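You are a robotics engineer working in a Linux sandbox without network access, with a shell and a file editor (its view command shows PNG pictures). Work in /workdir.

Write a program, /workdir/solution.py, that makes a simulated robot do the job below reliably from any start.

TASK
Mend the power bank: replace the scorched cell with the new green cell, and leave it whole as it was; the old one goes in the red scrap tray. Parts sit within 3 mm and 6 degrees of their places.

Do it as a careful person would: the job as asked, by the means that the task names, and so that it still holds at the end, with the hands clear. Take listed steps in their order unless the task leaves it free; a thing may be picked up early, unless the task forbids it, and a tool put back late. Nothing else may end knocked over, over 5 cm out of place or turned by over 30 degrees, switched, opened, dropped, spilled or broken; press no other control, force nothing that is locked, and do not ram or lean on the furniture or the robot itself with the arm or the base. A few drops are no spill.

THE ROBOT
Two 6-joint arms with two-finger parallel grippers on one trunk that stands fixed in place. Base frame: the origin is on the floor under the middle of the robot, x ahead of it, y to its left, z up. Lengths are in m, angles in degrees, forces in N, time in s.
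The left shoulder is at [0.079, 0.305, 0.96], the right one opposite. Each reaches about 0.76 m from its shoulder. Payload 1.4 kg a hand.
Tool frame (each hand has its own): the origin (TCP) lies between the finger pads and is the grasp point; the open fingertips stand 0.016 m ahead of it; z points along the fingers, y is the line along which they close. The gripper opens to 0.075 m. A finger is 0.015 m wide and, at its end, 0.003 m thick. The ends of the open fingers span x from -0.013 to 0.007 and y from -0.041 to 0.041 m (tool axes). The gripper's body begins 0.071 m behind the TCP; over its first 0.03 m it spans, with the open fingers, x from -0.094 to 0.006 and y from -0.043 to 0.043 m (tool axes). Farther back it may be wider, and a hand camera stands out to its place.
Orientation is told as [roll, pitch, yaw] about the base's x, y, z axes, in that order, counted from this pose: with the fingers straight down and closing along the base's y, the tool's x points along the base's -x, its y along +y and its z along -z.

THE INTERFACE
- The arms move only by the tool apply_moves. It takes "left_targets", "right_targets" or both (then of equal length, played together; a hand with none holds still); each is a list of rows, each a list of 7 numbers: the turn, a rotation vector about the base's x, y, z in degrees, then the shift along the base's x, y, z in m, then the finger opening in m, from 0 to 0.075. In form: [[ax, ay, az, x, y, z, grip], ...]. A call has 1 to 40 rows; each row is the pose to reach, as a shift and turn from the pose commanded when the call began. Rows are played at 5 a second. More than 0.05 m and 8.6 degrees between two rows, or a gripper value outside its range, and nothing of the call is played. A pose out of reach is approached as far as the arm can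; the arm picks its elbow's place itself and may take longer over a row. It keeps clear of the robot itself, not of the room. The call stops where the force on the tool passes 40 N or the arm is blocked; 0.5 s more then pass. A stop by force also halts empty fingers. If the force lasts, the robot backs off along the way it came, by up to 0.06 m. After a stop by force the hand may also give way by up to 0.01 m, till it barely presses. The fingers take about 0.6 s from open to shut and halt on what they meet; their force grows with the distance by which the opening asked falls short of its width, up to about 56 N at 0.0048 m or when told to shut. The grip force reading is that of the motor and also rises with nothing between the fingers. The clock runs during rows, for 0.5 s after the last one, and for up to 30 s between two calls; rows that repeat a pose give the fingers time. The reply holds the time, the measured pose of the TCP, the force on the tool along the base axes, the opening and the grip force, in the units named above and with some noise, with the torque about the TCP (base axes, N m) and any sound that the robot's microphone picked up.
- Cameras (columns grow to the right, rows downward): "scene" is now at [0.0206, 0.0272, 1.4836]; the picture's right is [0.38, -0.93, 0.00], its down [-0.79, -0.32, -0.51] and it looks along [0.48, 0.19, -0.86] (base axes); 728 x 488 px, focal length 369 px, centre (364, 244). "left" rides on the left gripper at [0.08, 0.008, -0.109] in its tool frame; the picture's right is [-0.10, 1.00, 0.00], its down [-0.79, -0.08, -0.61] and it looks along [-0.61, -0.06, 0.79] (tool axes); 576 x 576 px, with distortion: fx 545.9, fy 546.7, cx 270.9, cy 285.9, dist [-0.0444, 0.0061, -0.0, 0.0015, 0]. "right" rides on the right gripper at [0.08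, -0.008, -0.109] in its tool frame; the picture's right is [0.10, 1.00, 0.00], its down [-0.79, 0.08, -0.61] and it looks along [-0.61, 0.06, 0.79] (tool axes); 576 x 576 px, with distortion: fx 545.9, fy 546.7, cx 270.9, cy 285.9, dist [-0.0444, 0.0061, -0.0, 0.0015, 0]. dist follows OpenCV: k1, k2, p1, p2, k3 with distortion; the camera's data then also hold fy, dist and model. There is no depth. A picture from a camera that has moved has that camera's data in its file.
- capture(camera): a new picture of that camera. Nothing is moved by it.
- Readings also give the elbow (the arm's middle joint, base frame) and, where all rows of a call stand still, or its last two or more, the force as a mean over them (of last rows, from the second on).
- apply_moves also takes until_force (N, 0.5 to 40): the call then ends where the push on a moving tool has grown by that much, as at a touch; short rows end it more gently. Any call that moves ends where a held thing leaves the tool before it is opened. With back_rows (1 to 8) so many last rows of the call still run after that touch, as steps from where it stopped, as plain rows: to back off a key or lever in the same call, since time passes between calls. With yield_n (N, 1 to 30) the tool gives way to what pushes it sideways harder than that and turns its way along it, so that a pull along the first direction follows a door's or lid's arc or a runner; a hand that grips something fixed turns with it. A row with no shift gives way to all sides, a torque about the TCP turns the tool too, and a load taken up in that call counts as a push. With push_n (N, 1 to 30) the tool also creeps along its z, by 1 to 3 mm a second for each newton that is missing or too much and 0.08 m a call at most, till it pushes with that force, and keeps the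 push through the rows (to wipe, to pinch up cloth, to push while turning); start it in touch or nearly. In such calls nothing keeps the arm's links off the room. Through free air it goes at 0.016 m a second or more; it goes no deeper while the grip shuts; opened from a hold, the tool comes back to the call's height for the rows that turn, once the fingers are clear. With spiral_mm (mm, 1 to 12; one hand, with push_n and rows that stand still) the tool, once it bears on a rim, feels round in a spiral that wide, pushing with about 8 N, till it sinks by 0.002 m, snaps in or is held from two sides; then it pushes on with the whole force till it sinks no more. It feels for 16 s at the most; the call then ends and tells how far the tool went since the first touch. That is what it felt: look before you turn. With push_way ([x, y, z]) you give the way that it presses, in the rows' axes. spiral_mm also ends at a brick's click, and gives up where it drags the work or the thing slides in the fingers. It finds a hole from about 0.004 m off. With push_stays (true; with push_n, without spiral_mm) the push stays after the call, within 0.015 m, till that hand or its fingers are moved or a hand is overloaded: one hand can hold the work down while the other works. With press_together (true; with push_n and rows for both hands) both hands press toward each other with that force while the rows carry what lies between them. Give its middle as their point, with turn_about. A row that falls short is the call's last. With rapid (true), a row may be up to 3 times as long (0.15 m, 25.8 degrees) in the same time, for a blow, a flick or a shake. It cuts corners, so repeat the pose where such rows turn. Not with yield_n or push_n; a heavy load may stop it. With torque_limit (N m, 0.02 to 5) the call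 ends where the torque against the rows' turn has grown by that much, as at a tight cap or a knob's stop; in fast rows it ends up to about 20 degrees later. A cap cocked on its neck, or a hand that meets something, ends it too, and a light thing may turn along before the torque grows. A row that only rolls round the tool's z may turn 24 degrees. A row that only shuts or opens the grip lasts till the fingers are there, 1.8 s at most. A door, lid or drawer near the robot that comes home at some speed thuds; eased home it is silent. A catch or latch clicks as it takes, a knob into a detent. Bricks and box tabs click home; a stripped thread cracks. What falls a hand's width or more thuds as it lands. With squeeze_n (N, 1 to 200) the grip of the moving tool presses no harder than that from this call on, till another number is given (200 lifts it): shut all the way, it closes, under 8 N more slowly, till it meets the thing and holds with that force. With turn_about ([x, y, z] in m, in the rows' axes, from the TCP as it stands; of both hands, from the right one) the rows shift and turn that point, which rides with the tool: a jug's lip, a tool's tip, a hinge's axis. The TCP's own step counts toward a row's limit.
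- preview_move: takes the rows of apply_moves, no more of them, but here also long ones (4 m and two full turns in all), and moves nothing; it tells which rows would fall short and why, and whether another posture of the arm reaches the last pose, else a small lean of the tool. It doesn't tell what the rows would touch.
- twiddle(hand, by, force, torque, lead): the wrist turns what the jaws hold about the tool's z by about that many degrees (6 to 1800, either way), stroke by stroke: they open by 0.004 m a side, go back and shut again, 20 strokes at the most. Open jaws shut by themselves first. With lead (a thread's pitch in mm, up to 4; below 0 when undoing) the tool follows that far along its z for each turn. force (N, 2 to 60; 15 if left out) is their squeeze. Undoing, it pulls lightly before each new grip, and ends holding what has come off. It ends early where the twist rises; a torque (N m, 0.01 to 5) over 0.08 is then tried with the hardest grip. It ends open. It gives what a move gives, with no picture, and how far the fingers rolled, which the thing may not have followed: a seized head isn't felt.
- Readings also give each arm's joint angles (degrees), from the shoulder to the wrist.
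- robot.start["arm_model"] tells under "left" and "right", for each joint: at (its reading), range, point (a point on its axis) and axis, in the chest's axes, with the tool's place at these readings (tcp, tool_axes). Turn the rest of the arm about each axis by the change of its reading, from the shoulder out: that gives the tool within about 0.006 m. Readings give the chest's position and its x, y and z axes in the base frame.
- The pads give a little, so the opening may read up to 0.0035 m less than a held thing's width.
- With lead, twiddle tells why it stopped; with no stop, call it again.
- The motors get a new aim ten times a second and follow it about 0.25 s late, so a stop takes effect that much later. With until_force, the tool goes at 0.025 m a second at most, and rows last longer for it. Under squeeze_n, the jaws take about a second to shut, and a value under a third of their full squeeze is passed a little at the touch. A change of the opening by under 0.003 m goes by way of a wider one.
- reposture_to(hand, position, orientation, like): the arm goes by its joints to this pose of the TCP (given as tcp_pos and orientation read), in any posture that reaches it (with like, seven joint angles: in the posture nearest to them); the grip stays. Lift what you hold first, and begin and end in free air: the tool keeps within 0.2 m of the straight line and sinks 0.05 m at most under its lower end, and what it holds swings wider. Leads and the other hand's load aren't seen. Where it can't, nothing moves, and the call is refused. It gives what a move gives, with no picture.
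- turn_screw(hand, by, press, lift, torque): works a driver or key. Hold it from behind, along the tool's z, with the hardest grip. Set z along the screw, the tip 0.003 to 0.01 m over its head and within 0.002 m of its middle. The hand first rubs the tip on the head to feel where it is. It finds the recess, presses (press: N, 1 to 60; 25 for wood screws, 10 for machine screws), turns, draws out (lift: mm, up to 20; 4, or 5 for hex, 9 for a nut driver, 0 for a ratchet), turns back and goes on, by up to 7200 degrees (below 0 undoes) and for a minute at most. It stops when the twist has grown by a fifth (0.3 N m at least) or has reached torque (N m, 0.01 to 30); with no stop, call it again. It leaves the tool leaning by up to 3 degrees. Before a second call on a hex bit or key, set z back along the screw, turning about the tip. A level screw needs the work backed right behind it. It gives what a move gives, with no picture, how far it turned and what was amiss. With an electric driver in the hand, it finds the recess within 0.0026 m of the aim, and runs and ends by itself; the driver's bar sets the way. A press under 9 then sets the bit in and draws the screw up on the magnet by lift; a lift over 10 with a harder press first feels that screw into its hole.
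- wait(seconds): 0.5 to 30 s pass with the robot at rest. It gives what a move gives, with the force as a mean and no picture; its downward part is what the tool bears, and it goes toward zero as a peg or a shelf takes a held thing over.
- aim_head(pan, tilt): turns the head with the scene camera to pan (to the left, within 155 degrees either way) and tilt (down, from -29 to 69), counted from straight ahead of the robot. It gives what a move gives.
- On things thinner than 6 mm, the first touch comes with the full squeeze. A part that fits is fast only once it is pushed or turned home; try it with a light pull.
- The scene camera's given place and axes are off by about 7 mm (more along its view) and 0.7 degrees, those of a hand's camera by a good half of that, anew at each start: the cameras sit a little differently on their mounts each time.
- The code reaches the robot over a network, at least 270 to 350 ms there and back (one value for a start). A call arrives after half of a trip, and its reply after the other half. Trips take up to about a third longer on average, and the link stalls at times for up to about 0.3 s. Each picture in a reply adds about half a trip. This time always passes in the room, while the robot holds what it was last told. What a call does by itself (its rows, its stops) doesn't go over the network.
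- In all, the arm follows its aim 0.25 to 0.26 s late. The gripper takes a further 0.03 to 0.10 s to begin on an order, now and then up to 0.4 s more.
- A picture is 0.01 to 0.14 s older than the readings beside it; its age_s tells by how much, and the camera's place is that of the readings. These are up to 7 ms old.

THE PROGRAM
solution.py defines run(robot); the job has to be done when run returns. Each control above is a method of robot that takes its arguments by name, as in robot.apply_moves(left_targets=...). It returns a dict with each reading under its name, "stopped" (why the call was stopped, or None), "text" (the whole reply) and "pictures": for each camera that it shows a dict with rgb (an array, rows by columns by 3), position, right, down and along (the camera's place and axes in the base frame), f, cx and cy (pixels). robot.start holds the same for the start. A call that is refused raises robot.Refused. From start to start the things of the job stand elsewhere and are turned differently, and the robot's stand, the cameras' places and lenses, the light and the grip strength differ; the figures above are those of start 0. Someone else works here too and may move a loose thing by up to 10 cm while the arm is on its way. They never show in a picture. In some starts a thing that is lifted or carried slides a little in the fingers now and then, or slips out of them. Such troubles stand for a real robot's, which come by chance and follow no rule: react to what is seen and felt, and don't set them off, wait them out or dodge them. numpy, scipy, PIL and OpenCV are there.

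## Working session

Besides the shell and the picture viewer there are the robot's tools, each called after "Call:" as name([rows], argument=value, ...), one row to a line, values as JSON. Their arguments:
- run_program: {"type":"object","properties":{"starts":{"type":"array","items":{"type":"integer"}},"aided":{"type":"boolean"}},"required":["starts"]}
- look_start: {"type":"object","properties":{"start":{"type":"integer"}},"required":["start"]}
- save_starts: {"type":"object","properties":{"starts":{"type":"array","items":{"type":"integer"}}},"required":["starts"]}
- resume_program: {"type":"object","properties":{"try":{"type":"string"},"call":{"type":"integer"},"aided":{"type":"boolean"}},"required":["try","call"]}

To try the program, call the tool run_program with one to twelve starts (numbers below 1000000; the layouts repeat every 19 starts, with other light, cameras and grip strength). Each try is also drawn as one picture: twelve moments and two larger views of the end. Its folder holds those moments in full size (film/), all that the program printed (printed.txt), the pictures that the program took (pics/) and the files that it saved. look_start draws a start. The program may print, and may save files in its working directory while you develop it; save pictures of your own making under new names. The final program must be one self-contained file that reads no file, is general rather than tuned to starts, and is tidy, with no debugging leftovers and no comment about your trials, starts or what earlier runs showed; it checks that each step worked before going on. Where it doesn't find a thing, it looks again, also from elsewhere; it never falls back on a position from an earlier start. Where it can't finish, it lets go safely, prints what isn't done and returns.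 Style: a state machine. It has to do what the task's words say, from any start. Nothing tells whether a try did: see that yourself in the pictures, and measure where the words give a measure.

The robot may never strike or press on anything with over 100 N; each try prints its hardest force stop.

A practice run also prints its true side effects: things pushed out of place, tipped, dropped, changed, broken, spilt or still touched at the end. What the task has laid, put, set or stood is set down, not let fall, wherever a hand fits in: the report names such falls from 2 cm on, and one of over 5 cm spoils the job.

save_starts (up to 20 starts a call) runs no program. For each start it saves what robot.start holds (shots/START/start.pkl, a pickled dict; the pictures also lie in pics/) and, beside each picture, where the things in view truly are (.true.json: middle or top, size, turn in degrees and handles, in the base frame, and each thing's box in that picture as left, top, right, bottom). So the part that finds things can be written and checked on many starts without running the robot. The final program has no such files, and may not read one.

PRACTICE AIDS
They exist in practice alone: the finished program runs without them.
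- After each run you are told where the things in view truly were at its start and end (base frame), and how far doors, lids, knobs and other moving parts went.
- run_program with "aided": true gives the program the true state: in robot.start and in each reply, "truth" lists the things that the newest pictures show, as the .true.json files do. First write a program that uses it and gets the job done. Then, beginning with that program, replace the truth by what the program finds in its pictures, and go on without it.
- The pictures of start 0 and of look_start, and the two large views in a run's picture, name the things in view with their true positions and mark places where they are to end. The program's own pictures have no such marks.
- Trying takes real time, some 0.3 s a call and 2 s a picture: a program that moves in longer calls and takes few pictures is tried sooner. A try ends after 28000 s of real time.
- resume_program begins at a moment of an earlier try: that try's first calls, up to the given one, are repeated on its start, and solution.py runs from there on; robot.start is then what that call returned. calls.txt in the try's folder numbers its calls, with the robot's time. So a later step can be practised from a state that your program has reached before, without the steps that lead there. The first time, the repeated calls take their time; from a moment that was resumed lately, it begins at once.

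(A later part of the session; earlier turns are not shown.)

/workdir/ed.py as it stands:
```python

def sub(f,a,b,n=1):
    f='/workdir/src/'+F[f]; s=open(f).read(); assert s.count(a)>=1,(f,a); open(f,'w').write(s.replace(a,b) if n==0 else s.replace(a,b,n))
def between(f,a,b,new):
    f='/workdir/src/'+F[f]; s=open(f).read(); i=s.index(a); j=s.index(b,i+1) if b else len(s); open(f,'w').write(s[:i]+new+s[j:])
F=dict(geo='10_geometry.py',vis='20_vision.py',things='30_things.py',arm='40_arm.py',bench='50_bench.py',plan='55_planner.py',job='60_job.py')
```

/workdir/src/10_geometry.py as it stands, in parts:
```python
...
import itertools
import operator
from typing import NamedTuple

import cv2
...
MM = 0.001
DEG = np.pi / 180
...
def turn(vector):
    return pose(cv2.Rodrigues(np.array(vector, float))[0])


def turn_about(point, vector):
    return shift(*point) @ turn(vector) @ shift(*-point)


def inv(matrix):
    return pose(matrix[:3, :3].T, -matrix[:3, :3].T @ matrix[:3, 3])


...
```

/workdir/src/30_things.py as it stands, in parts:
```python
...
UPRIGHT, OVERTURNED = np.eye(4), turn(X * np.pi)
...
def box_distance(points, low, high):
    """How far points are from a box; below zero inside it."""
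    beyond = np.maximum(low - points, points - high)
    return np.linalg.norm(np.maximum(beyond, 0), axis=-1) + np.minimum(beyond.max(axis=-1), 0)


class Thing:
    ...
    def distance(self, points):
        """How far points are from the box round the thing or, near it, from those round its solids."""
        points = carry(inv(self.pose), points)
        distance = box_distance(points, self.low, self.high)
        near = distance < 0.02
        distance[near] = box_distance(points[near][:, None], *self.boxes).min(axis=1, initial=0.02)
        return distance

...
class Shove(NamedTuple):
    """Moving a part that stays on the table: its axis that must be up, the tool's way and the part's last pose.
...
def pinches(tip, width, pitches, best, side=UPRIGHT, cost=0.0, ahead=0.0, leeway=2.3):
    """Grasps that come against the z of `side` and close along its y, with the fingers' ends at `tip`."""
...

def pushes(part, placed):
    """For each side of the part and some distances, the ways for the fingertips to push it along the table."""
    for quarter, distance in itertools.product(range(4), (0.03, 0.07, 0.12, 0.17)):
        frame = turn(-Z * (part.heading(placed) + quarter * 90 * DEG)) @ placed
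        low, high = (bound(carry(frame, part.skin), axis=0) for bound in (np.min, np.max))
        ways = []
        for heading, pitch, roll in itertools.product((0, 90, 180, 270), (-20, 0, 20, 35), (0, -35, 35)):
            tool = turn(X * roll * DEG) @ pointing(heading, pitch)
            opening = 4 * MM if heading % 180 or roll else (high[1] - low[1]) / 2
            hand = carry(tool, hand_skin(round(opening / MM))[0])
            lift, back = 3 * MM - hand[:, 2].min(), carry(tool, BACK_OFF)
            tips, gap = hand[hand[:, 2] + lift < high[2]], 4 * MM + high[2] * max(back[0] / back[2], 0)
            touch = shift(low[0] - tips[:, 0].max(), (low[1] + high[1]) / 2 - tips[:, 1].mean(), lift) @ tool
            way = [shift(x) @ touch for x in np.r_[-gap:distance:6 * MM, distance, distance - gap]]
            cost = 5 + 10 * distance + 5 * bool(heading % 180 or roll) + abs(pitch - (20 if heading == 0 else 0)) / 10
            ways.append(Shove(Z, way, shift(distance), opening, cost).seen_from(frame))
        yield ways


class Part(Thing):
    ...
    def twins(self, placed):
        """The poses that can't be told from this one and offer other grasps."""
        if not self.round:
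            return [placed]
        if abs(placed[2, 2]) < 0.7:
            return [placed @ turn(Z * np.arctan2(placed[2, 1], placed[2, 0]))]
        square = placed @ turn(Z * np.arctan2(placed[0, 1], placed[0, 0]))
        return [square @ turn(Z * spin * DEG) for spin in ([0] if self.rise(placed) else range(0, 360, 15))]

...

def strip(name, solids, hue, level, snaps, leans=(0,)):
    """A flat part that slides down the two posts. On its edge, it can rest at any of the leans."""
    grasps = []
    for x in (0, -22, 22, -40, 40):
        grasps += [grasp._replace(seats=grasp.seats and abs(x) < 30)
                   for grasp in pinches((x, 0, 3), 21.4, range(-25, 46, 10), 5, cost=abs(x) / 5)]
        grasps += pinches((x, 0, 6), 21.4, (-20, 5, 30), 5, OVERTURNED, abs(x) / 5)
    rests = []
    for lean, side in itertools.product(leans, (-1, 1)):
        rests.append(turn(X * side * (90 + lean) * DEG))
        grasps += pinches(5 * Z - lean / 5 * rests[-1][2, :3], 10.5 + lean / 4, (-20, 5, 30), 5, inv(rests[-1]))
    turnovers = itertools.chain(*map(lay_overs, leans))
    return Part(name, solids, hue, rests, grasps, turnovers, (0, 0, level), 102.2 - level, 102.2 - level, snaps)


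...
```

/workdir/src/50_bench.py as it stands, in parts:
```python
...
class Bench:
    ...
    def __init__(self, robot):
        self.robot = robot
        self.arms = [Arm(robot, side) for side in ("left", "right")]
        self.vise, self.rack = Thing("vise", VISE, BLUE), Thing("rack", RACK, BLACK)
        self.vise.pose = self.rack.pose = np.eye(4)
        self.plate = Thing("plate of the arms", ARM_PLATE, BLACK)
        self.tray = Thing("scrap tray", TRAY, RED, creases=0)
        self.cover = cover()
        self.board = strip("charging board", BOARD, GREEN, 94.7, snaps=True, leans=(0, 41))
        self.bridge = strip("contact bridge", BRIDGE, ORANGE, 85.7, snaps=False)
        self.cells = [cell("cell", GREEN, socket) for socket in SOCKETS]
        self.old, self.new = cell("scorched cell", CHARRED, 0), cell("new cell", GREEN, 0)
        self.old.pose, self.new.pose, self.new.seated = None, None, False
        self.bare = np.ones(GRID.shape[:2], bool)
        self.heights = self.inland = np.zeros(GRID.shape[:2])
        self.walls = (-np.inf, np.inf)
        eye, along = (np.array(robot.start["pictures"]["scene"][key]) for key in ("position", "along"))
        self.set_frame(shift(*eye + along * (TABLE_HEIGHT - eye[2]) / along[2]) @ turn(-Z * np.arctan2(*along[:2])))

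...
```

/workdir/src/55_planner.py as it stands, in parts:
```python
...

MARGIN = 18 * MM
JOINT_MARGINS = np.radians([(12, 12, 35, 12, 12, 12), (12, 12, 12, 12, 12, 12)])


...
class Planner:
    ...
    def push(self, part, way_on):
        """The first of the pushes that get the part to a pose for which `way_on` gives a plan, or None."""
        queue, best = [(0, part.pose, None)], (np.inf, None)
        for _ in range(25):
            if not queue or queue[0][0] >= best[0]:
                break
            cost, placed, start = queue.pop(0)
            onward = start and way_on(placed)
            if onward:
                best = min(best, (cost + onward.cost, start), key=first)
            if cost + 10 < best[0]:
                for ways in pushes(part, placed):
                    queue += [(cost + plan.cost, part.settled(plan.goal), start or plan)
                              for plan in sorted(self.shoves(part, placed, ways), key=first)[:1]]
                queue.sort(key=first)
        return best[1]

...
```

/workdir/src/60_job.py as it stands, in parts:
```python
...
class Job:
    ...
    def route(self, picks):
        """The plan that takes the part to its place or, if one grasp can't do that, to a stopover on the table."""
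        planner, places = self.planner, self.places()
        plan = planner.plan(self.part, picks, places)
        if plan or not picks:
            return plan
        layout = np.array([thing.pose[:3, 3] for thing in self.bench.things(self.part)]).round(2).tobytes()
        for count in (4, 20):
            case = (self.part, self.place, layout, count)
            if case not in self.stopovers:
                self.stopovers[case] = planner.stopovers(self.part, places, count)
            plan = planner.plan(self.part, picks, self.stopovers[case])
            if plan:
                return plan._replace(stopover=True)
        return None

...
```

View /workdir/v/a.png

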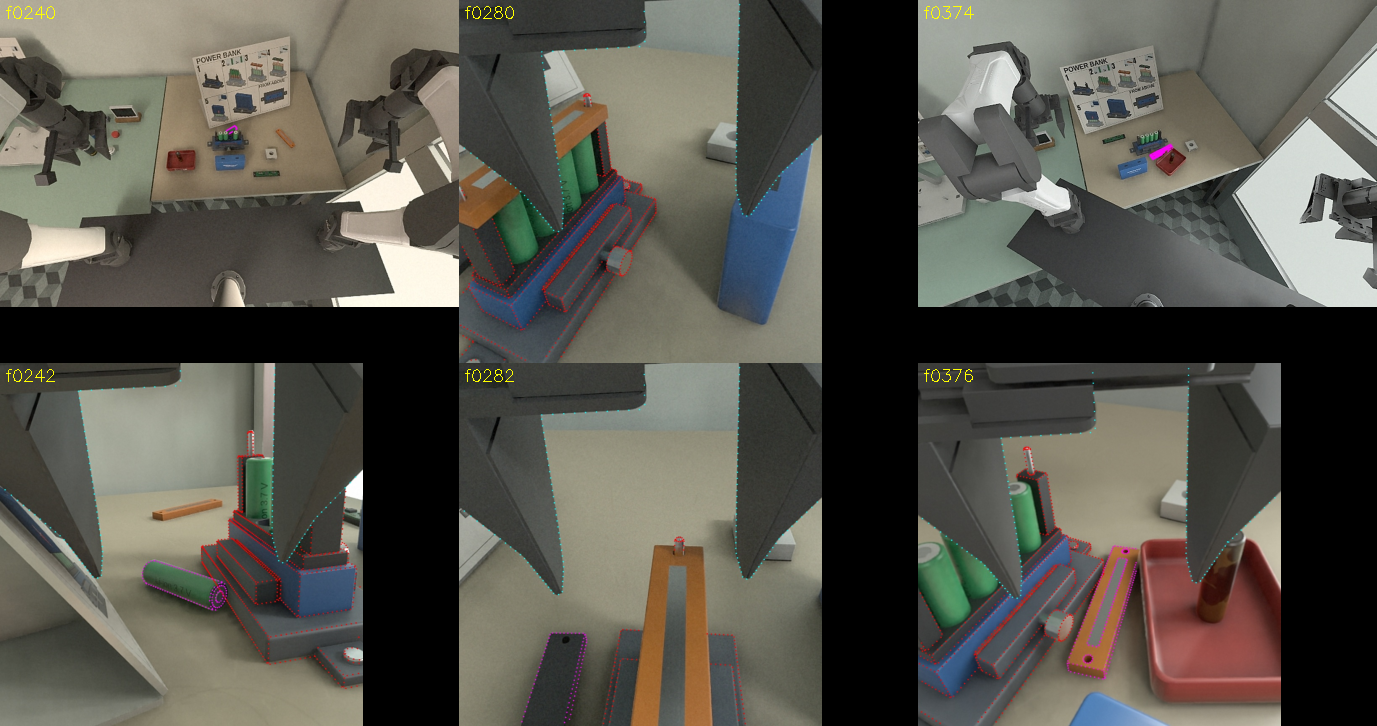

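```bash
cd /workdir && cat > p.py <<'E'
from ed import *
sub('geo','import operator\n','import operator\nimport time\n')
sub('things','''    beyond = np.maximum(low - points, points - high)
    return np.linalg.norm(np.maximum(beyond, 0), axis=-1) + np.minimum(beyond.max(axis=-1), 0)
''','''    beyond = [np.maximum(low[..., axis] - points[..., axis], points[..., axis] - high[..., axis]) for axis in range(3)]
    return np.sqrt(np.sum(np.maximum(beyond, 0) ** 2, axis=0)) + np.minimum(np.max(beyond, axis=0), 0)
''')
sub('things','''        distance[near] = box_distance(points[near][:, None], *self.boxes).min(axis=1, initial=0.02)
''','''        if near.any():
            distance[near] = box_distance(points[near][:, None], *self.boxes).min(axis=1, initial=0.02)
''')
sub('things','''def pushes(part, placed):''','''def tip_overs():
    """The fingers pinch the board that stands on its two sockets, and tip it until it leans on one edge."""
    tilts = [turn_about(np.array([0, -3.4, 17.1]) * MM, -X * tilt * DEG) for tilt in (*range(0, 36, 3), 49)]
    for grasp in pinches((0, 0, 5), 0, (-20, 0, 20, 35), 0, OVERTURNED):
        yield Shove(-Z, tilts[:-1] @ inv(grasp.hold), tilts[-1], 33 * MM, grasp.cost, pinching=True)


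def pushes(part, placed):''')
sub('things','def strip(name, solids, hue, level, snaps, leans=(0,)):','def strip(name, solids, hue, level, snaps, leans=(0,), turnovers=()):')
sub('things','itertools.chain(*map(lay_overs, leans))','itertools.chain(turnovers, *map(lay_overs, leans))')
sub('bench','leans=(0, 41))','leans=(0, 41), turnovers=tip_overs())')
sub('things','''            return [placed @ turn(Z * np.arctan2(placed[2, 1], placed[2, 0]))]
''','''            return [placed @ turn(Z * (np.arctan2(placed[2, 1], placed[2, 0]) + spin * DEG)) for spin in (0, -20, 20)]
''')
sub('plan','''        queue, best = [(0, part.pose, None)], (np.inf, None)
        for _ in range(25):
            if not queue or queue[0][0] >= best[0]:
                break
''','''        queue, best, deadline = [(0, part.pose, None)], (np.inf, None), time.process_time() + THINKING_TIME
        while queue and queue[0][0] < best[0] and time.process_time() < deadline:
''')
sub('plan','MARGIN = 18 * MM\n','MARGIN = 18 * MM\nTHINKING_TIME = 90\n')
sub('job','for count in (4, 20):','for count in (4, 640 // len(self.part.grasps)):')
E
PYTHONPATH=. python p.py && sed -i 's/pr=cProfile.Profile(); pr.enable(); //; s/; pr.disable().*/; print(time.time()-t0,[(round(p.cost,1),_up(p.goal),carry(p.goal,t.middle)) for p in P.turnovers(t,t.pose)])/' t43.py; export OMP_NUM_THREADS=1 OPENBLAS_NUM_THREADS=1; (python t43.py 030/312/282 > o1.txt 2>&1 &  python t43.py 030/308/242 030/314/376 028/263/222 028/266/227 028/276/348 > o2.txt 2>&1; wait); cat o1.txt o2.txt | sed 's/  */ /g; s#/usr/.*/site-packages##' | grep -v '^$' | cut -c1-400
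```

```text
030/312/282 charging board -z0 [ 9. 64. 8.] hd 3 8 0.3
 11.3 left 21 22 toolz [ 0.09 0. -1. ]
 14.4 left 21 22 toolz [ 0.09 0. -1. ]
 17.0 left 21 22 toolz [ 0.09 0. -1. ]
126.17184591293335 []
Counter({('+z0', np.True_): 46, ('-z0', np.True_): 46, ('-y0', np.True_): 43, ('+y0', np.True_): 43, ('-y40', np.True_): 40, ('+y40', np.True_): 40, ('-y40', np.False_): 8, ('+y40', np.False_): 8, ('-y0', np.False_): 5, ('+y0', np.False_): 5, ('+z0', np.False_): 2, ('-z0', np.False_): 2})
030/308/242 new cell +y34 [16. 61. 9.] hd -145 0 0.9
030/314/376 contact bridge +z0 [ 43. -53. 4.] hd 12 0 0.5
028/263/222 new cell +y2 [267. -59. 11.] hd -13 1 0.9
 9.7 left 18 22 toolz [ 0.62 0.14 -0.77]
028/266/227 new cell -y0 [ 66. -84. 8.] hd 136 11 0.9
 7.7 left 18 22 toolz [-0.19 0.18 -0.97]
 8.7 left 18 22 toolz [-0.19 0.18 -0.97]
 9.0 left 18 22 toolz [-0.19 0.18 -0.97]
028/276/348 new cell -y0 [ 40. 141. 8.] hd 104 4 1.3
 17.0 left 65 22 toolz [ 0.48 0.13 -0.87]
 20.1 left 65 22 toolz [ 0.55 0.15 -0.82]
 22.0 left 65 8 toolz [ 0.48 0.13 -0.87]
```

```bash
cd /workdir; ls; ls src; wc -l src/*; cat build.py; ls runs | tail -30
```

```text
__pycache__
ba.py
build.py
dev.py
drops.py
e1.py
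e2.py
e3.py
e4.py
e5.py
ed.py
exp.sh
explib.py
explib2.py
fitsets.py
harvest.py
kin.py
kin_obs.pkl
lg.sh
looks.py
mont.py
o1.txt
o2.txt
old
p.py
pics
pm.py
reach.pkl
rec.py
runs
servo.pkl
servo.py
shots
sm.sh
snap.py
solution.py
src
st.sh
start0
story.py
t.py
t10.py
t11.py
t12.py
t13.py
t14.py
t15.py
t16.py
t17.py
t18.py
t19.py
t2.py
t20.py
t21.py
t22.py
t23.py
t24.py
t25.py
t26.py
t27.py
t28.py
t29.py
t3.py
t30.py
t31.py
t32.py
t33.py
t34.py
t35.py
t36.py
t37.py
t38.py
t39.py
t40.py
t41.py
t42.py
t43.py
t7.py
t8.py
t9.py
tcases.py
tplan.py
tr.py
tr2.py
tracing.py
v
10_geometry.py
20_vision.py
30_things.py
40_arm.py
50_bench.py
55_planner.py
60_job.py
    79 src/10_geometry.py
   260 src/20_vision.py
   351 src/30_things.py
   232 src/40_arm.py
   375 src/50_bench.py
   242 src/55_planner.py
   454 src/60_job.py
  1993 total
import glob,sys,re
s='\n\n'.join(open(f).read() for f in sorted(glob.glob('/workdir/src/*.py')))
if 'final' in sys.argv: s=''.join(l for l in s.splitlines(True) if not l.lstrip().startswith('trace('))
else: s+='\n\n'+open('/workdir/tracing.py').read()
open('/workdir/solution.py','w').write(s); compile(s,'solution.py','exec'); print(len(s.splitlines()),'lines')
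028_start268
028_start269
028_start270
028_start272
028_start276
028_start277
029_start285
029_start286
029_start287
029_start291
029_start292
029_start294
029_start296
029_start297
029_start300
029_start301
029_start302
029_start303
030_start304
030_start305
030_start306
030_start307
030_start308
030_start309
030_start311
030_start312
030_start314
030_start317
030_start318
030_start322
```

```bash
cd /workdir; cp -r src old/src_ctx9; cat src/10_geometry.py src/20_vision.py
```

```text
import functools
import itertools
import operator
import time
from typing import NamedTuple

import cv2
import numpy as np
from scipy.linalg import block_diag
from scipy.ndimage import gaussian_filter1d, maximum_filter1d
from scipy.spatial import ConvexHull
from scipy.spatial.transform import Rotation

MM = 0.001
DEG = np.pi / 180
X, Y, Z = np.eye(3)
first = operator.itemgetter(0)


# ---------------------------------------------------------------------------
# Poses: 4 x 4 matrices. A twist is a rotation vector followed by a shift.
# ---------------------------------------------------------------------------

def pose(axes=np.eye(3), origin=(0, 0, 0)):
    matrix = np.eye(4)
    matrix[:3, :3], matrix[:3, 3] = axes, origin
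    return matrix


def shift(x=0.0, y=0.0, z=0.0):
    return pose(origin=(x, y, z))


def turn(vector):
    return pose(cv2.Rodrigues(np.array(vector, float))[0])


def turn_about(point, vector):
    return shift(*point) @ turn(vector) @ shift(*-point)


def inv(matrix):
    return pose(matrix[:3, :3].T, -matrix[:3, :3].T @ matrix[:3, 3])


def from_twist(twist):
    return shift(*twist[3:]) @ turn(twist[:3])


def to_twist(matrix):
    return np.r_[Rotation.from_matrix(matrix[:3, :3]).as_rotvec(), matrix[:3, 3]]


def carry(matrix, points):
    return np.asarray(points) @ matrix[:3, :3].T + matrix[:3, 3]


def unit(vectors):
    return vectors / (np.linalg.norm(vectors, axis=-1, keepdims=True) + 1e-12)


def adjoint(matrix):
    """Takes a small twist from the pose's own frame to its parent's."""
    axes = matrix[:3, :3]
    return np.block([[axes, np.zeros((3, 3))], [np.cross(matrix[:3, 3], axes.T).T, axes]])


def spread(degrees, millimetres):
    """Covariance of a twist, from its deviations (one number or three for each half)."""
    return np.diag(np.r_[np.ones(3) * degrees * DEG, np.ones(3) * millimetres * MM] ** 2)


def difference(one, two):
    """The turn about its own origin and the shift, both in the parent's axes, that take pose two to pose one."""
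    return np.r_[Rotation.from_matrix(one[:3, :3] @ two[:3, :3].T).as_rotvec(), one[:3, 3] - two[:3, 3]]


def nudged(matrix, change):
    return pose(turn(change[:3])[:3, :3] @ matrix[:3, :3], matrix[:3, 3] + change[3:])
# ---------------------------------------------------------------------------
# Shapes, and fitting their edges to a picture
# ---------------------------------------------------------------------------

BLUE, GREEN, ORANGE, RED, BLACK, CHARRED, GREY, TABLE, WHITE, METAL = range(10)
HUES = np.array([(35, 75, 150), (45, 130, 70), (205, 110, 35), (135, 38, 32)], np.float32)
NEAREST = 0.02


def chroma(rgb):
    red, green, blue = np.moveaxis(rgb, -1, 0)
    return np.stack([(red - green) * 0.87, blue - (red + green) / 2], -1) / (red + green + blue + 20)[..., None]


class View:
    """An undistorted picture, with how much each pixel is like each hue."""

    def __init__(self, picture):
        self.focal = np.array([picture["f"], picture.get("fy", picture["f"])], float)
        self.centre = np.array([picture["cx"], picture["cy"]], float)
        self.pose = pose(Rotation.from_matrix(np.column_stack(
            [picture["right"], picture["down"], picture["along"]])).as_matrix(), picture["position"])
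        self.rgb = np.asarray(picture["rgb"], np.float32)
        self.size = np.array(self.rgb.shape[1::-1])
        if picture.get("dist") is not None:
            lens = np.vstack([np.column_stack([np.diag(self.focal), self.centre]), Z])
            self.rgb = cv2.undistort(self.rgb, lens, np.array(picture["dist"], float))
        tint, hues = chroma(cv2.GaussianBlur(self.rgb, (0, 0), 0.8)), chroma(HUES)
        self.tinge = tint @ hues.T / np.sum(hues ** 2, axis=1)
        purity = unit(tint) @ unit(hues).T
        self.like = np.float32(np.clip(2.4 * self.tinge - 0.6, 0, 1) * np.clip((purity - 0.8) / 0.12, 0, 1))

    def patches(self):
        """The pixels of each hue and, for black, those that are of none and much darker than what is round them."""
        red = cv2.GaussianBlur(self.rgb[..., 0], (0, 0), 0.8)
        ground = cv2.medianBlur(np.uint8(red), 2 * int(self.focal[0] / 5) + 1)
        dark = (red < 0.62 * ground) & (self.like[..., [BLUE, GREEN, RED]].max(axis=2) < 0.5)
        return [*np.moveaxis(self.like > 0.4, -1, 0), dark, dark]

    def pixels(self, points):
        """Where points of the camera's frame appear."""
        return points[..., :2] / np.maximum(points[..., 2:], 1e-3) * self.focal + self.centre

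    def shows(self, pixels, margin=3):
        return np.all((pixels >= margin) & (pixels < self.size - margin), axis=-1)


def sample(image, pixels):
    pixels = pixels.astype(np.float32)
    return cv2.remap(image, pixels[..., 0], pixels[..., 1], cv2.INTER_LINEAR, borderMode=cv2.BORDER_REPLICATE)


class Solid(NamedTuple):
    """A convex body. Its edges are rounded by `bevel` and count by `trust` in a fit."""
    corners: np.ndarray
    paint: int
    bevel: float = 0.0
    trust: float = 1.0


def box(paint, size, heights, at=(0, 0), bevel=0.0, trust=1.0, radius=0.0):
    """An upright box, in millimetres, whose corners are rounded by `radius` as seen from above."""
    bend = [radius * (1 - np.array([np.cos(a), np.sin(a)])) for a in np.arange(4 if radius else 1) * 30 * DEG]
    corners = [(*(at + (np.divide(size, 2) - inset) * signs), z)
               for signs in itertools.product((-1, 1), repeat=2) for inset in bend for z in heights]
    return Solid(np.array(corners) * MM, paint, bevel * MM, trust)


def rod(paint, radius, heights, at=(0, 0), bevel=0.0, trust=1.0, order=(0, 1, 2)):
    sides = 24 if radius > 5 else 12
    radius *= 2 / (1 + np.cos(np.pi / sides))
    corners = [(at[0] + radius * np.cos(a), at[1] + radius * np.sin(a), z)
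               for a in np.arange(sides) * 2 * np.pi / sides for z in heights]
    return Solid(np.array(corners)[:, order] * MM, paint, bevel * MM, trust)


def moved(solids, placed):
    return [solid._replace(corners=carry(placed, solid.corners)) for solid in solids]


class Edges(NamedTuple):
    """Visible edge points of a shape: where they should appear, and how a twist moves them."""
    pixels: np.ndarray
    normals: np.ndarray
    slopes: np.ndarray
    weights: np.ndarray
    inner: np.ndarray
    outer: np.ndarray
    index: np.ndarray


class Shape:
    """A rigid thing made of solids, with points spread along their edges."""

    def __init__(self, *solids, spacing=2.5 * MM, creases=0.3):
        self.solids, self.creases = solids, creases
        planes, rows = [], []
        for number, solid in enumerate(solids):
            hull = ConvexHull(solid.corners)
            planes.append(np.unique(hull.equations.round(7), axis=0))
            for face, others in enumerate(hull.neighbors):
                for other in others[others > face]:
                    one, two = hull.equations[[face, other], :3]
                    if one @ two > 0.9999 or not solid.trust:
                        continue
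                    ends = np.intersect1d(hull.simplices[face], hull.simplices[other])
                    start, end = solid.corners[ends]
                    count = int(np.ceil((np.linalg.norm(end - start) - 0.6 * MM) / spacing))
                    for share in (np.arange(count) + 0.5) / max(count, 1):
                        rows.append((start + share * (end - start), (end - start) / count, one, two,
                                     solid.bevel * (one @ two < 0.5), solid.trust, number, (*ends, share)))
        self.planes = np.vstack(planes).astype(np.float32)
        self.first = np.cumsum([0] + [len(p) for p in planes[:-1]])
        self.corners = np.vstack([solid.corners for solid in solids])
        self.paints = np.array([solid.paint for solid in solids])
        (self.points, self.steps, self.one, self.two,
         self.bevel, self.trust, self.owner, self.source) = (np.array(column) for column in zip(*rows))

    def silhouette(self, view, placed, paints=range(METAL + 1)):
        """The pixels that the shape's solids of these paints cover."""
        mask = np.zeros(view.rgb.shape[:2], np.uint8)
        for solid in self.solids:
            corners = carry(placed, solid.corners)
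            ahead = corners[:, 2] > NEAREST
            if solid.paint in paints and ahead.any():
                cuts = [one + (two - one) * (NEAREST - one[2]) / (two[2] - one[2])
                        for one in corners[~ahead] for two in corners[ahead]]
                outline = view.pixels(np.vstack([corners[ahead], *cuts]))
                cv2.fillConvexPoly(mask, cv2.convexHull(outline.round().astype(np.int32)), 1)
        return mask

    def cast(self, placed, rays):
        """Depth and solid that the camera's rays meet first; `placed` is in the camera's frame."""
        closing = (rays @ placed[:3, :3]).astype(np.float32) @ self.planes[:, :3].T + np.float32(1e-12)
        reach = -(self.planes @ inv(placed)[:, 3]).astype(np.float32) / closing
        enter = np.maximum.reduceat(np.where(closing < 0, reach, 0), self.first, axis=1)
        leave = np.minimum.reduceat(np.where(closing > 0, reach, 9), self.first, axis=1)
        depth = np.where(enter < leave, enter, 9)
        return depth.min(axis=1), depth.argmin(axis=1)

    def edges(self, view, placed, others):
        """The edge points that neither the shape itself nor the (shape, pose) `others` hide."""
        to_eye = unit(inv(placed)[:3, 3] - self.points)
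        one, two = np.sum(self.one * to_eye, axis=1), np.sum(self.two * to_eye, axis=1)
        outline = one * two < 0
        crease = (np.minimum(one, two) > 0) & (np.sum(self.one * self.two, axis=1) < 0.5)
        middle = self.one + self.two
        outward = unit(np.cross(self.steps, to_eye))
        outward *= np.sign(np.sum(outward * middle, axis=1, keepdims=True) + 1e-9)
        points = self.points + self.bevel[:, None] * (np.where(outline[:, None], outward, unit(middle)) - middle)
        seen = carry(placed, points)
        index = np.flatnonzero((outline | crease) & view.shows(view.pixels(seen)) & (seen[:, 2] > NEAREST))
        points, seen, outward = points[index], seen[index], outward[index]
        pixels = view.pixels(seen)
        across = (outward @ placed[:3, :3].T)[:, :2]
        normals = unit(across)
        lengths = np.linalg.norm(view.pixels(seen + self.steps[index] @ placed[:3, :3].T) - pixels, axis=1)
        scale = view.focal[0] / seen[:, 2] / np.linalg.norm(across, axis=1)
        beside = (1.5 + 0.5 * self.bevel[index] * scale)[:, None] * normals
        rays = np.column_stack([(np.vstack([pixels - beside, pixels + beside]) - view.centre) / view.focal,
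                                np.ones(2 * len(index))])
        depth, solid = self.cast(placed, rays)
        paint = np.where(depth < 9, self.paints[solid], TABLE)
        for shape, where in others:
            other_depth, other_solid = shape.cast(where, rays)
            nearer = other_depth < depth
            depth[nearer], solid[nearer], paint[nearer] = other_depth[nearer], -1, shape.paints[other_solid[nearer]]
        depth, solid, paint = depth.reshape(2, -1), solid.reshape(2, -1), paint.reshape(2, -1)
        keep = (solid[0] == self.owner[index]) & (depth[0] < 9) & (depth[1] > seen[:, 2] - 6 / scale)
        weights = self.trust[index] * np.minimum(lengths / 6, 1.5) * np.where(paint[0] == paint[1], self.creases, 1)
        slopes = np.hstack([np.cross(points, outward), outward]) * scale[:, None]
        keep &= weights > 0
        return Edges(*(column[keep] for column in (pixels, normals, slopes, weights, paint[0], paint[1], index)))


def edge_evidence(view, edges, reach):
    """Across each edge point: how well each step in the picture suits it (0 to 1), and its exact offset."""
    offsets = np.arange(-reach - 3, reach + 4)
    line = edges.pixels[:, None] + offsets[:, None] * edges.normals[:, None]
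    along = (edges.normals[:, ::-1] * (1, -1))[:, None]
    colour = np.mean([sample(view.rgb, line + k * along) for k in (-2, -1, 0, 1, 2)], axis=0)
    slope = gaussian_filter1d(colour ** 2, 0.9, axis=1, order=1)
    steep = np.linalg.norm(slope, axis=2)
    before, here, after = steep[:, 2:-4], steep[:, 3:-3], steep[:, 4:-2]
    peak = (here > before) & (here >= after) & view.shows(line[:, 3:-3], 2)
    exact = offsets[3:-3] + np.where(peak, 0.5 * (after - before) / (2 * here - before - after + 1e-6), 0)
    level = colour[:, 3:-3].mean(axis=2) + 1
    strength = here ** 2 / (here ** 2 + ((3 + 0.06 * level) * level) ** 2)

    like = sample(view.like, line)
    like = np.dstack([like] + [1 - like.max(axis=2) * (paint not in (CHARRED, METAL)) for paint in range(BLACK, METAL + 1)])
    rows = np.arange(len(line))
    inner, outer = like[rows, :, edges.inner], like[rows, :, edges.outer]
    inner_hue, outer_hue = (edges.inner < BLACK)[:, None], (edges.outer < BLACK)[:, None]
    change = np.maximum(inner_hue * (inner[:, :-6] - inner[:, 6:]), outer_hue * (outer[:, 6:] - outer[:, :-6]))
    both = np.minimum(inner[:, :-6], outer[:, 6:])
    brighter = np.sign(edges.outer - edges.inner) * (np.maximum(edges.inner, edges.outer) < METAL)
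    ordered = 0.5 + 0.5 * brighter[:, None] * np.sign(slope[:, 3:-3].sum(axis=2))
    hued = (inner_hue | outer_hue) & ((edges.inner != edges.outer) & (edges.inner != CHARRED))[:, None]
    suits = np.where(hued, np.clip(1.5 * change, 0, 1), both * ordered)
    return peak * strength * (0.15 + 0.85 * suits), exact


class Fit(NamedTuple):
    """A shape's pose in the camera's frame, what the picture alone tells of it, and how well it matches."""
    pose: np.ndarray
    information: np.ndarray
    gradient: np.ndarray
    match: float
    support: float


def search(edges, evidence, mean, covariance, draws):
    """The twist that lays most edges on evidence, by drawing ever more narrowly from the prior."""
    reach = evidence.shape[1] // 2
    chance = np.random.default_rng(0)
    rows = chance.permutation(len(evidence))[:400]
    precision, root = np.linalg.inv(covariance), np.linalg.cholesky(covariance)
    slopes = edges.slopes[rows].T.astype(np.float32)
    stiffness = slopes @ slopes.T / len(rows)
    best = mean[None]
    for blur in np.geomspace(max(reach / 8, 1.5), 1.0, 4):
        table = gaussian_filter1d(maximum_filter1d(evidence[rows], 2 * int(blur) + 1, axis=1), blur, axis=1)
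        table = np.pad(table * edges.weights[rows, None], ((0, 0), (1, 1))).astype(np.float32)
        twists = np.vstack([best, best[chance.integers(len(best), size=draws)]
                            + chance.standard_normal((draws, 6)) @ root.T])
        columns = np.clip(twists.astype(np.float32) @ slopes + reach + 1.5, 0, 2 * reach + 2).astype(np.int32)
        score = table[np.arange(len(rows)), columns].sum(axis=1) / edges.weights[rows].sum()
        score -= 0.002 * np.sum((twists - mean) @ precision * (twists - mean), axis=1)
        best = twists[np.argsort(-score)[:30]]
        root = np.linalg.cholesky(np.linalg.inv(2 * precision + 3 * stiffness / blur ** 2))
    return best[0]


def fit(view, shape, guess, covariance, others=()):
    """Lay the shape's edges on the picture's, from a guess with the given covariance (in the shape's frame)."""
    placed, precision = guess, np.linalg.inv(covariance)
    for share, blur in ((1.0, 2.0), (0.3, 1.5), (0, 1.0), (0, 0.8)):
        edges = shape.edges(view, placed, others)
        if edges.weights.sum() < 3:
            return Fit(guess, np.zeros((6, 6)), np.zeros(6), 0.0, 0.0)
        back = to_twist(inv(placed) @ guess)
        doubt = np.sqrt(np.mean(np.sum(edges.slopes @ covariance * edges.slopes, axis=1)))
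        evidence, exact = edge_evidence(view, edges, int(np.clip(3 * share * doubt, 5, 90)))
        twist = np.zeros(6)
        if share * doubt > 1.5:
            twist = search(edges, evidence, twist, covariance * share ** 2, 2500 if share == 1 else 800)
        for _ in range(8):
            miss = exact - (edges.slopes @ twist)[:, None]
            pull = evidence * np.exp(-0.5 * (miss / blur) ** 2)
            total = pull.sum(axis=1)
            weighted = edges.slopes.T * edges.weights * total / (total + 0.2) / 1.2 ** 2
            information = weighted @ edges.slopes
            gradient = weighted @ ((pull * miss).sum(axis=1) / (total + 1e-9))
            step = np.linalg.solve(information + precision, gradient + precision @ (back - twist))
            twist, gradient = twist + step, gradient - information @ step
        placed = placed @ from_twist(twist)
    support = float(edges.weights @ np.minimum(total / (total + 0.2) * 1.2, 1))
    return Fit(placed, information, gradient, support / edges.weights.sum(), support)
```

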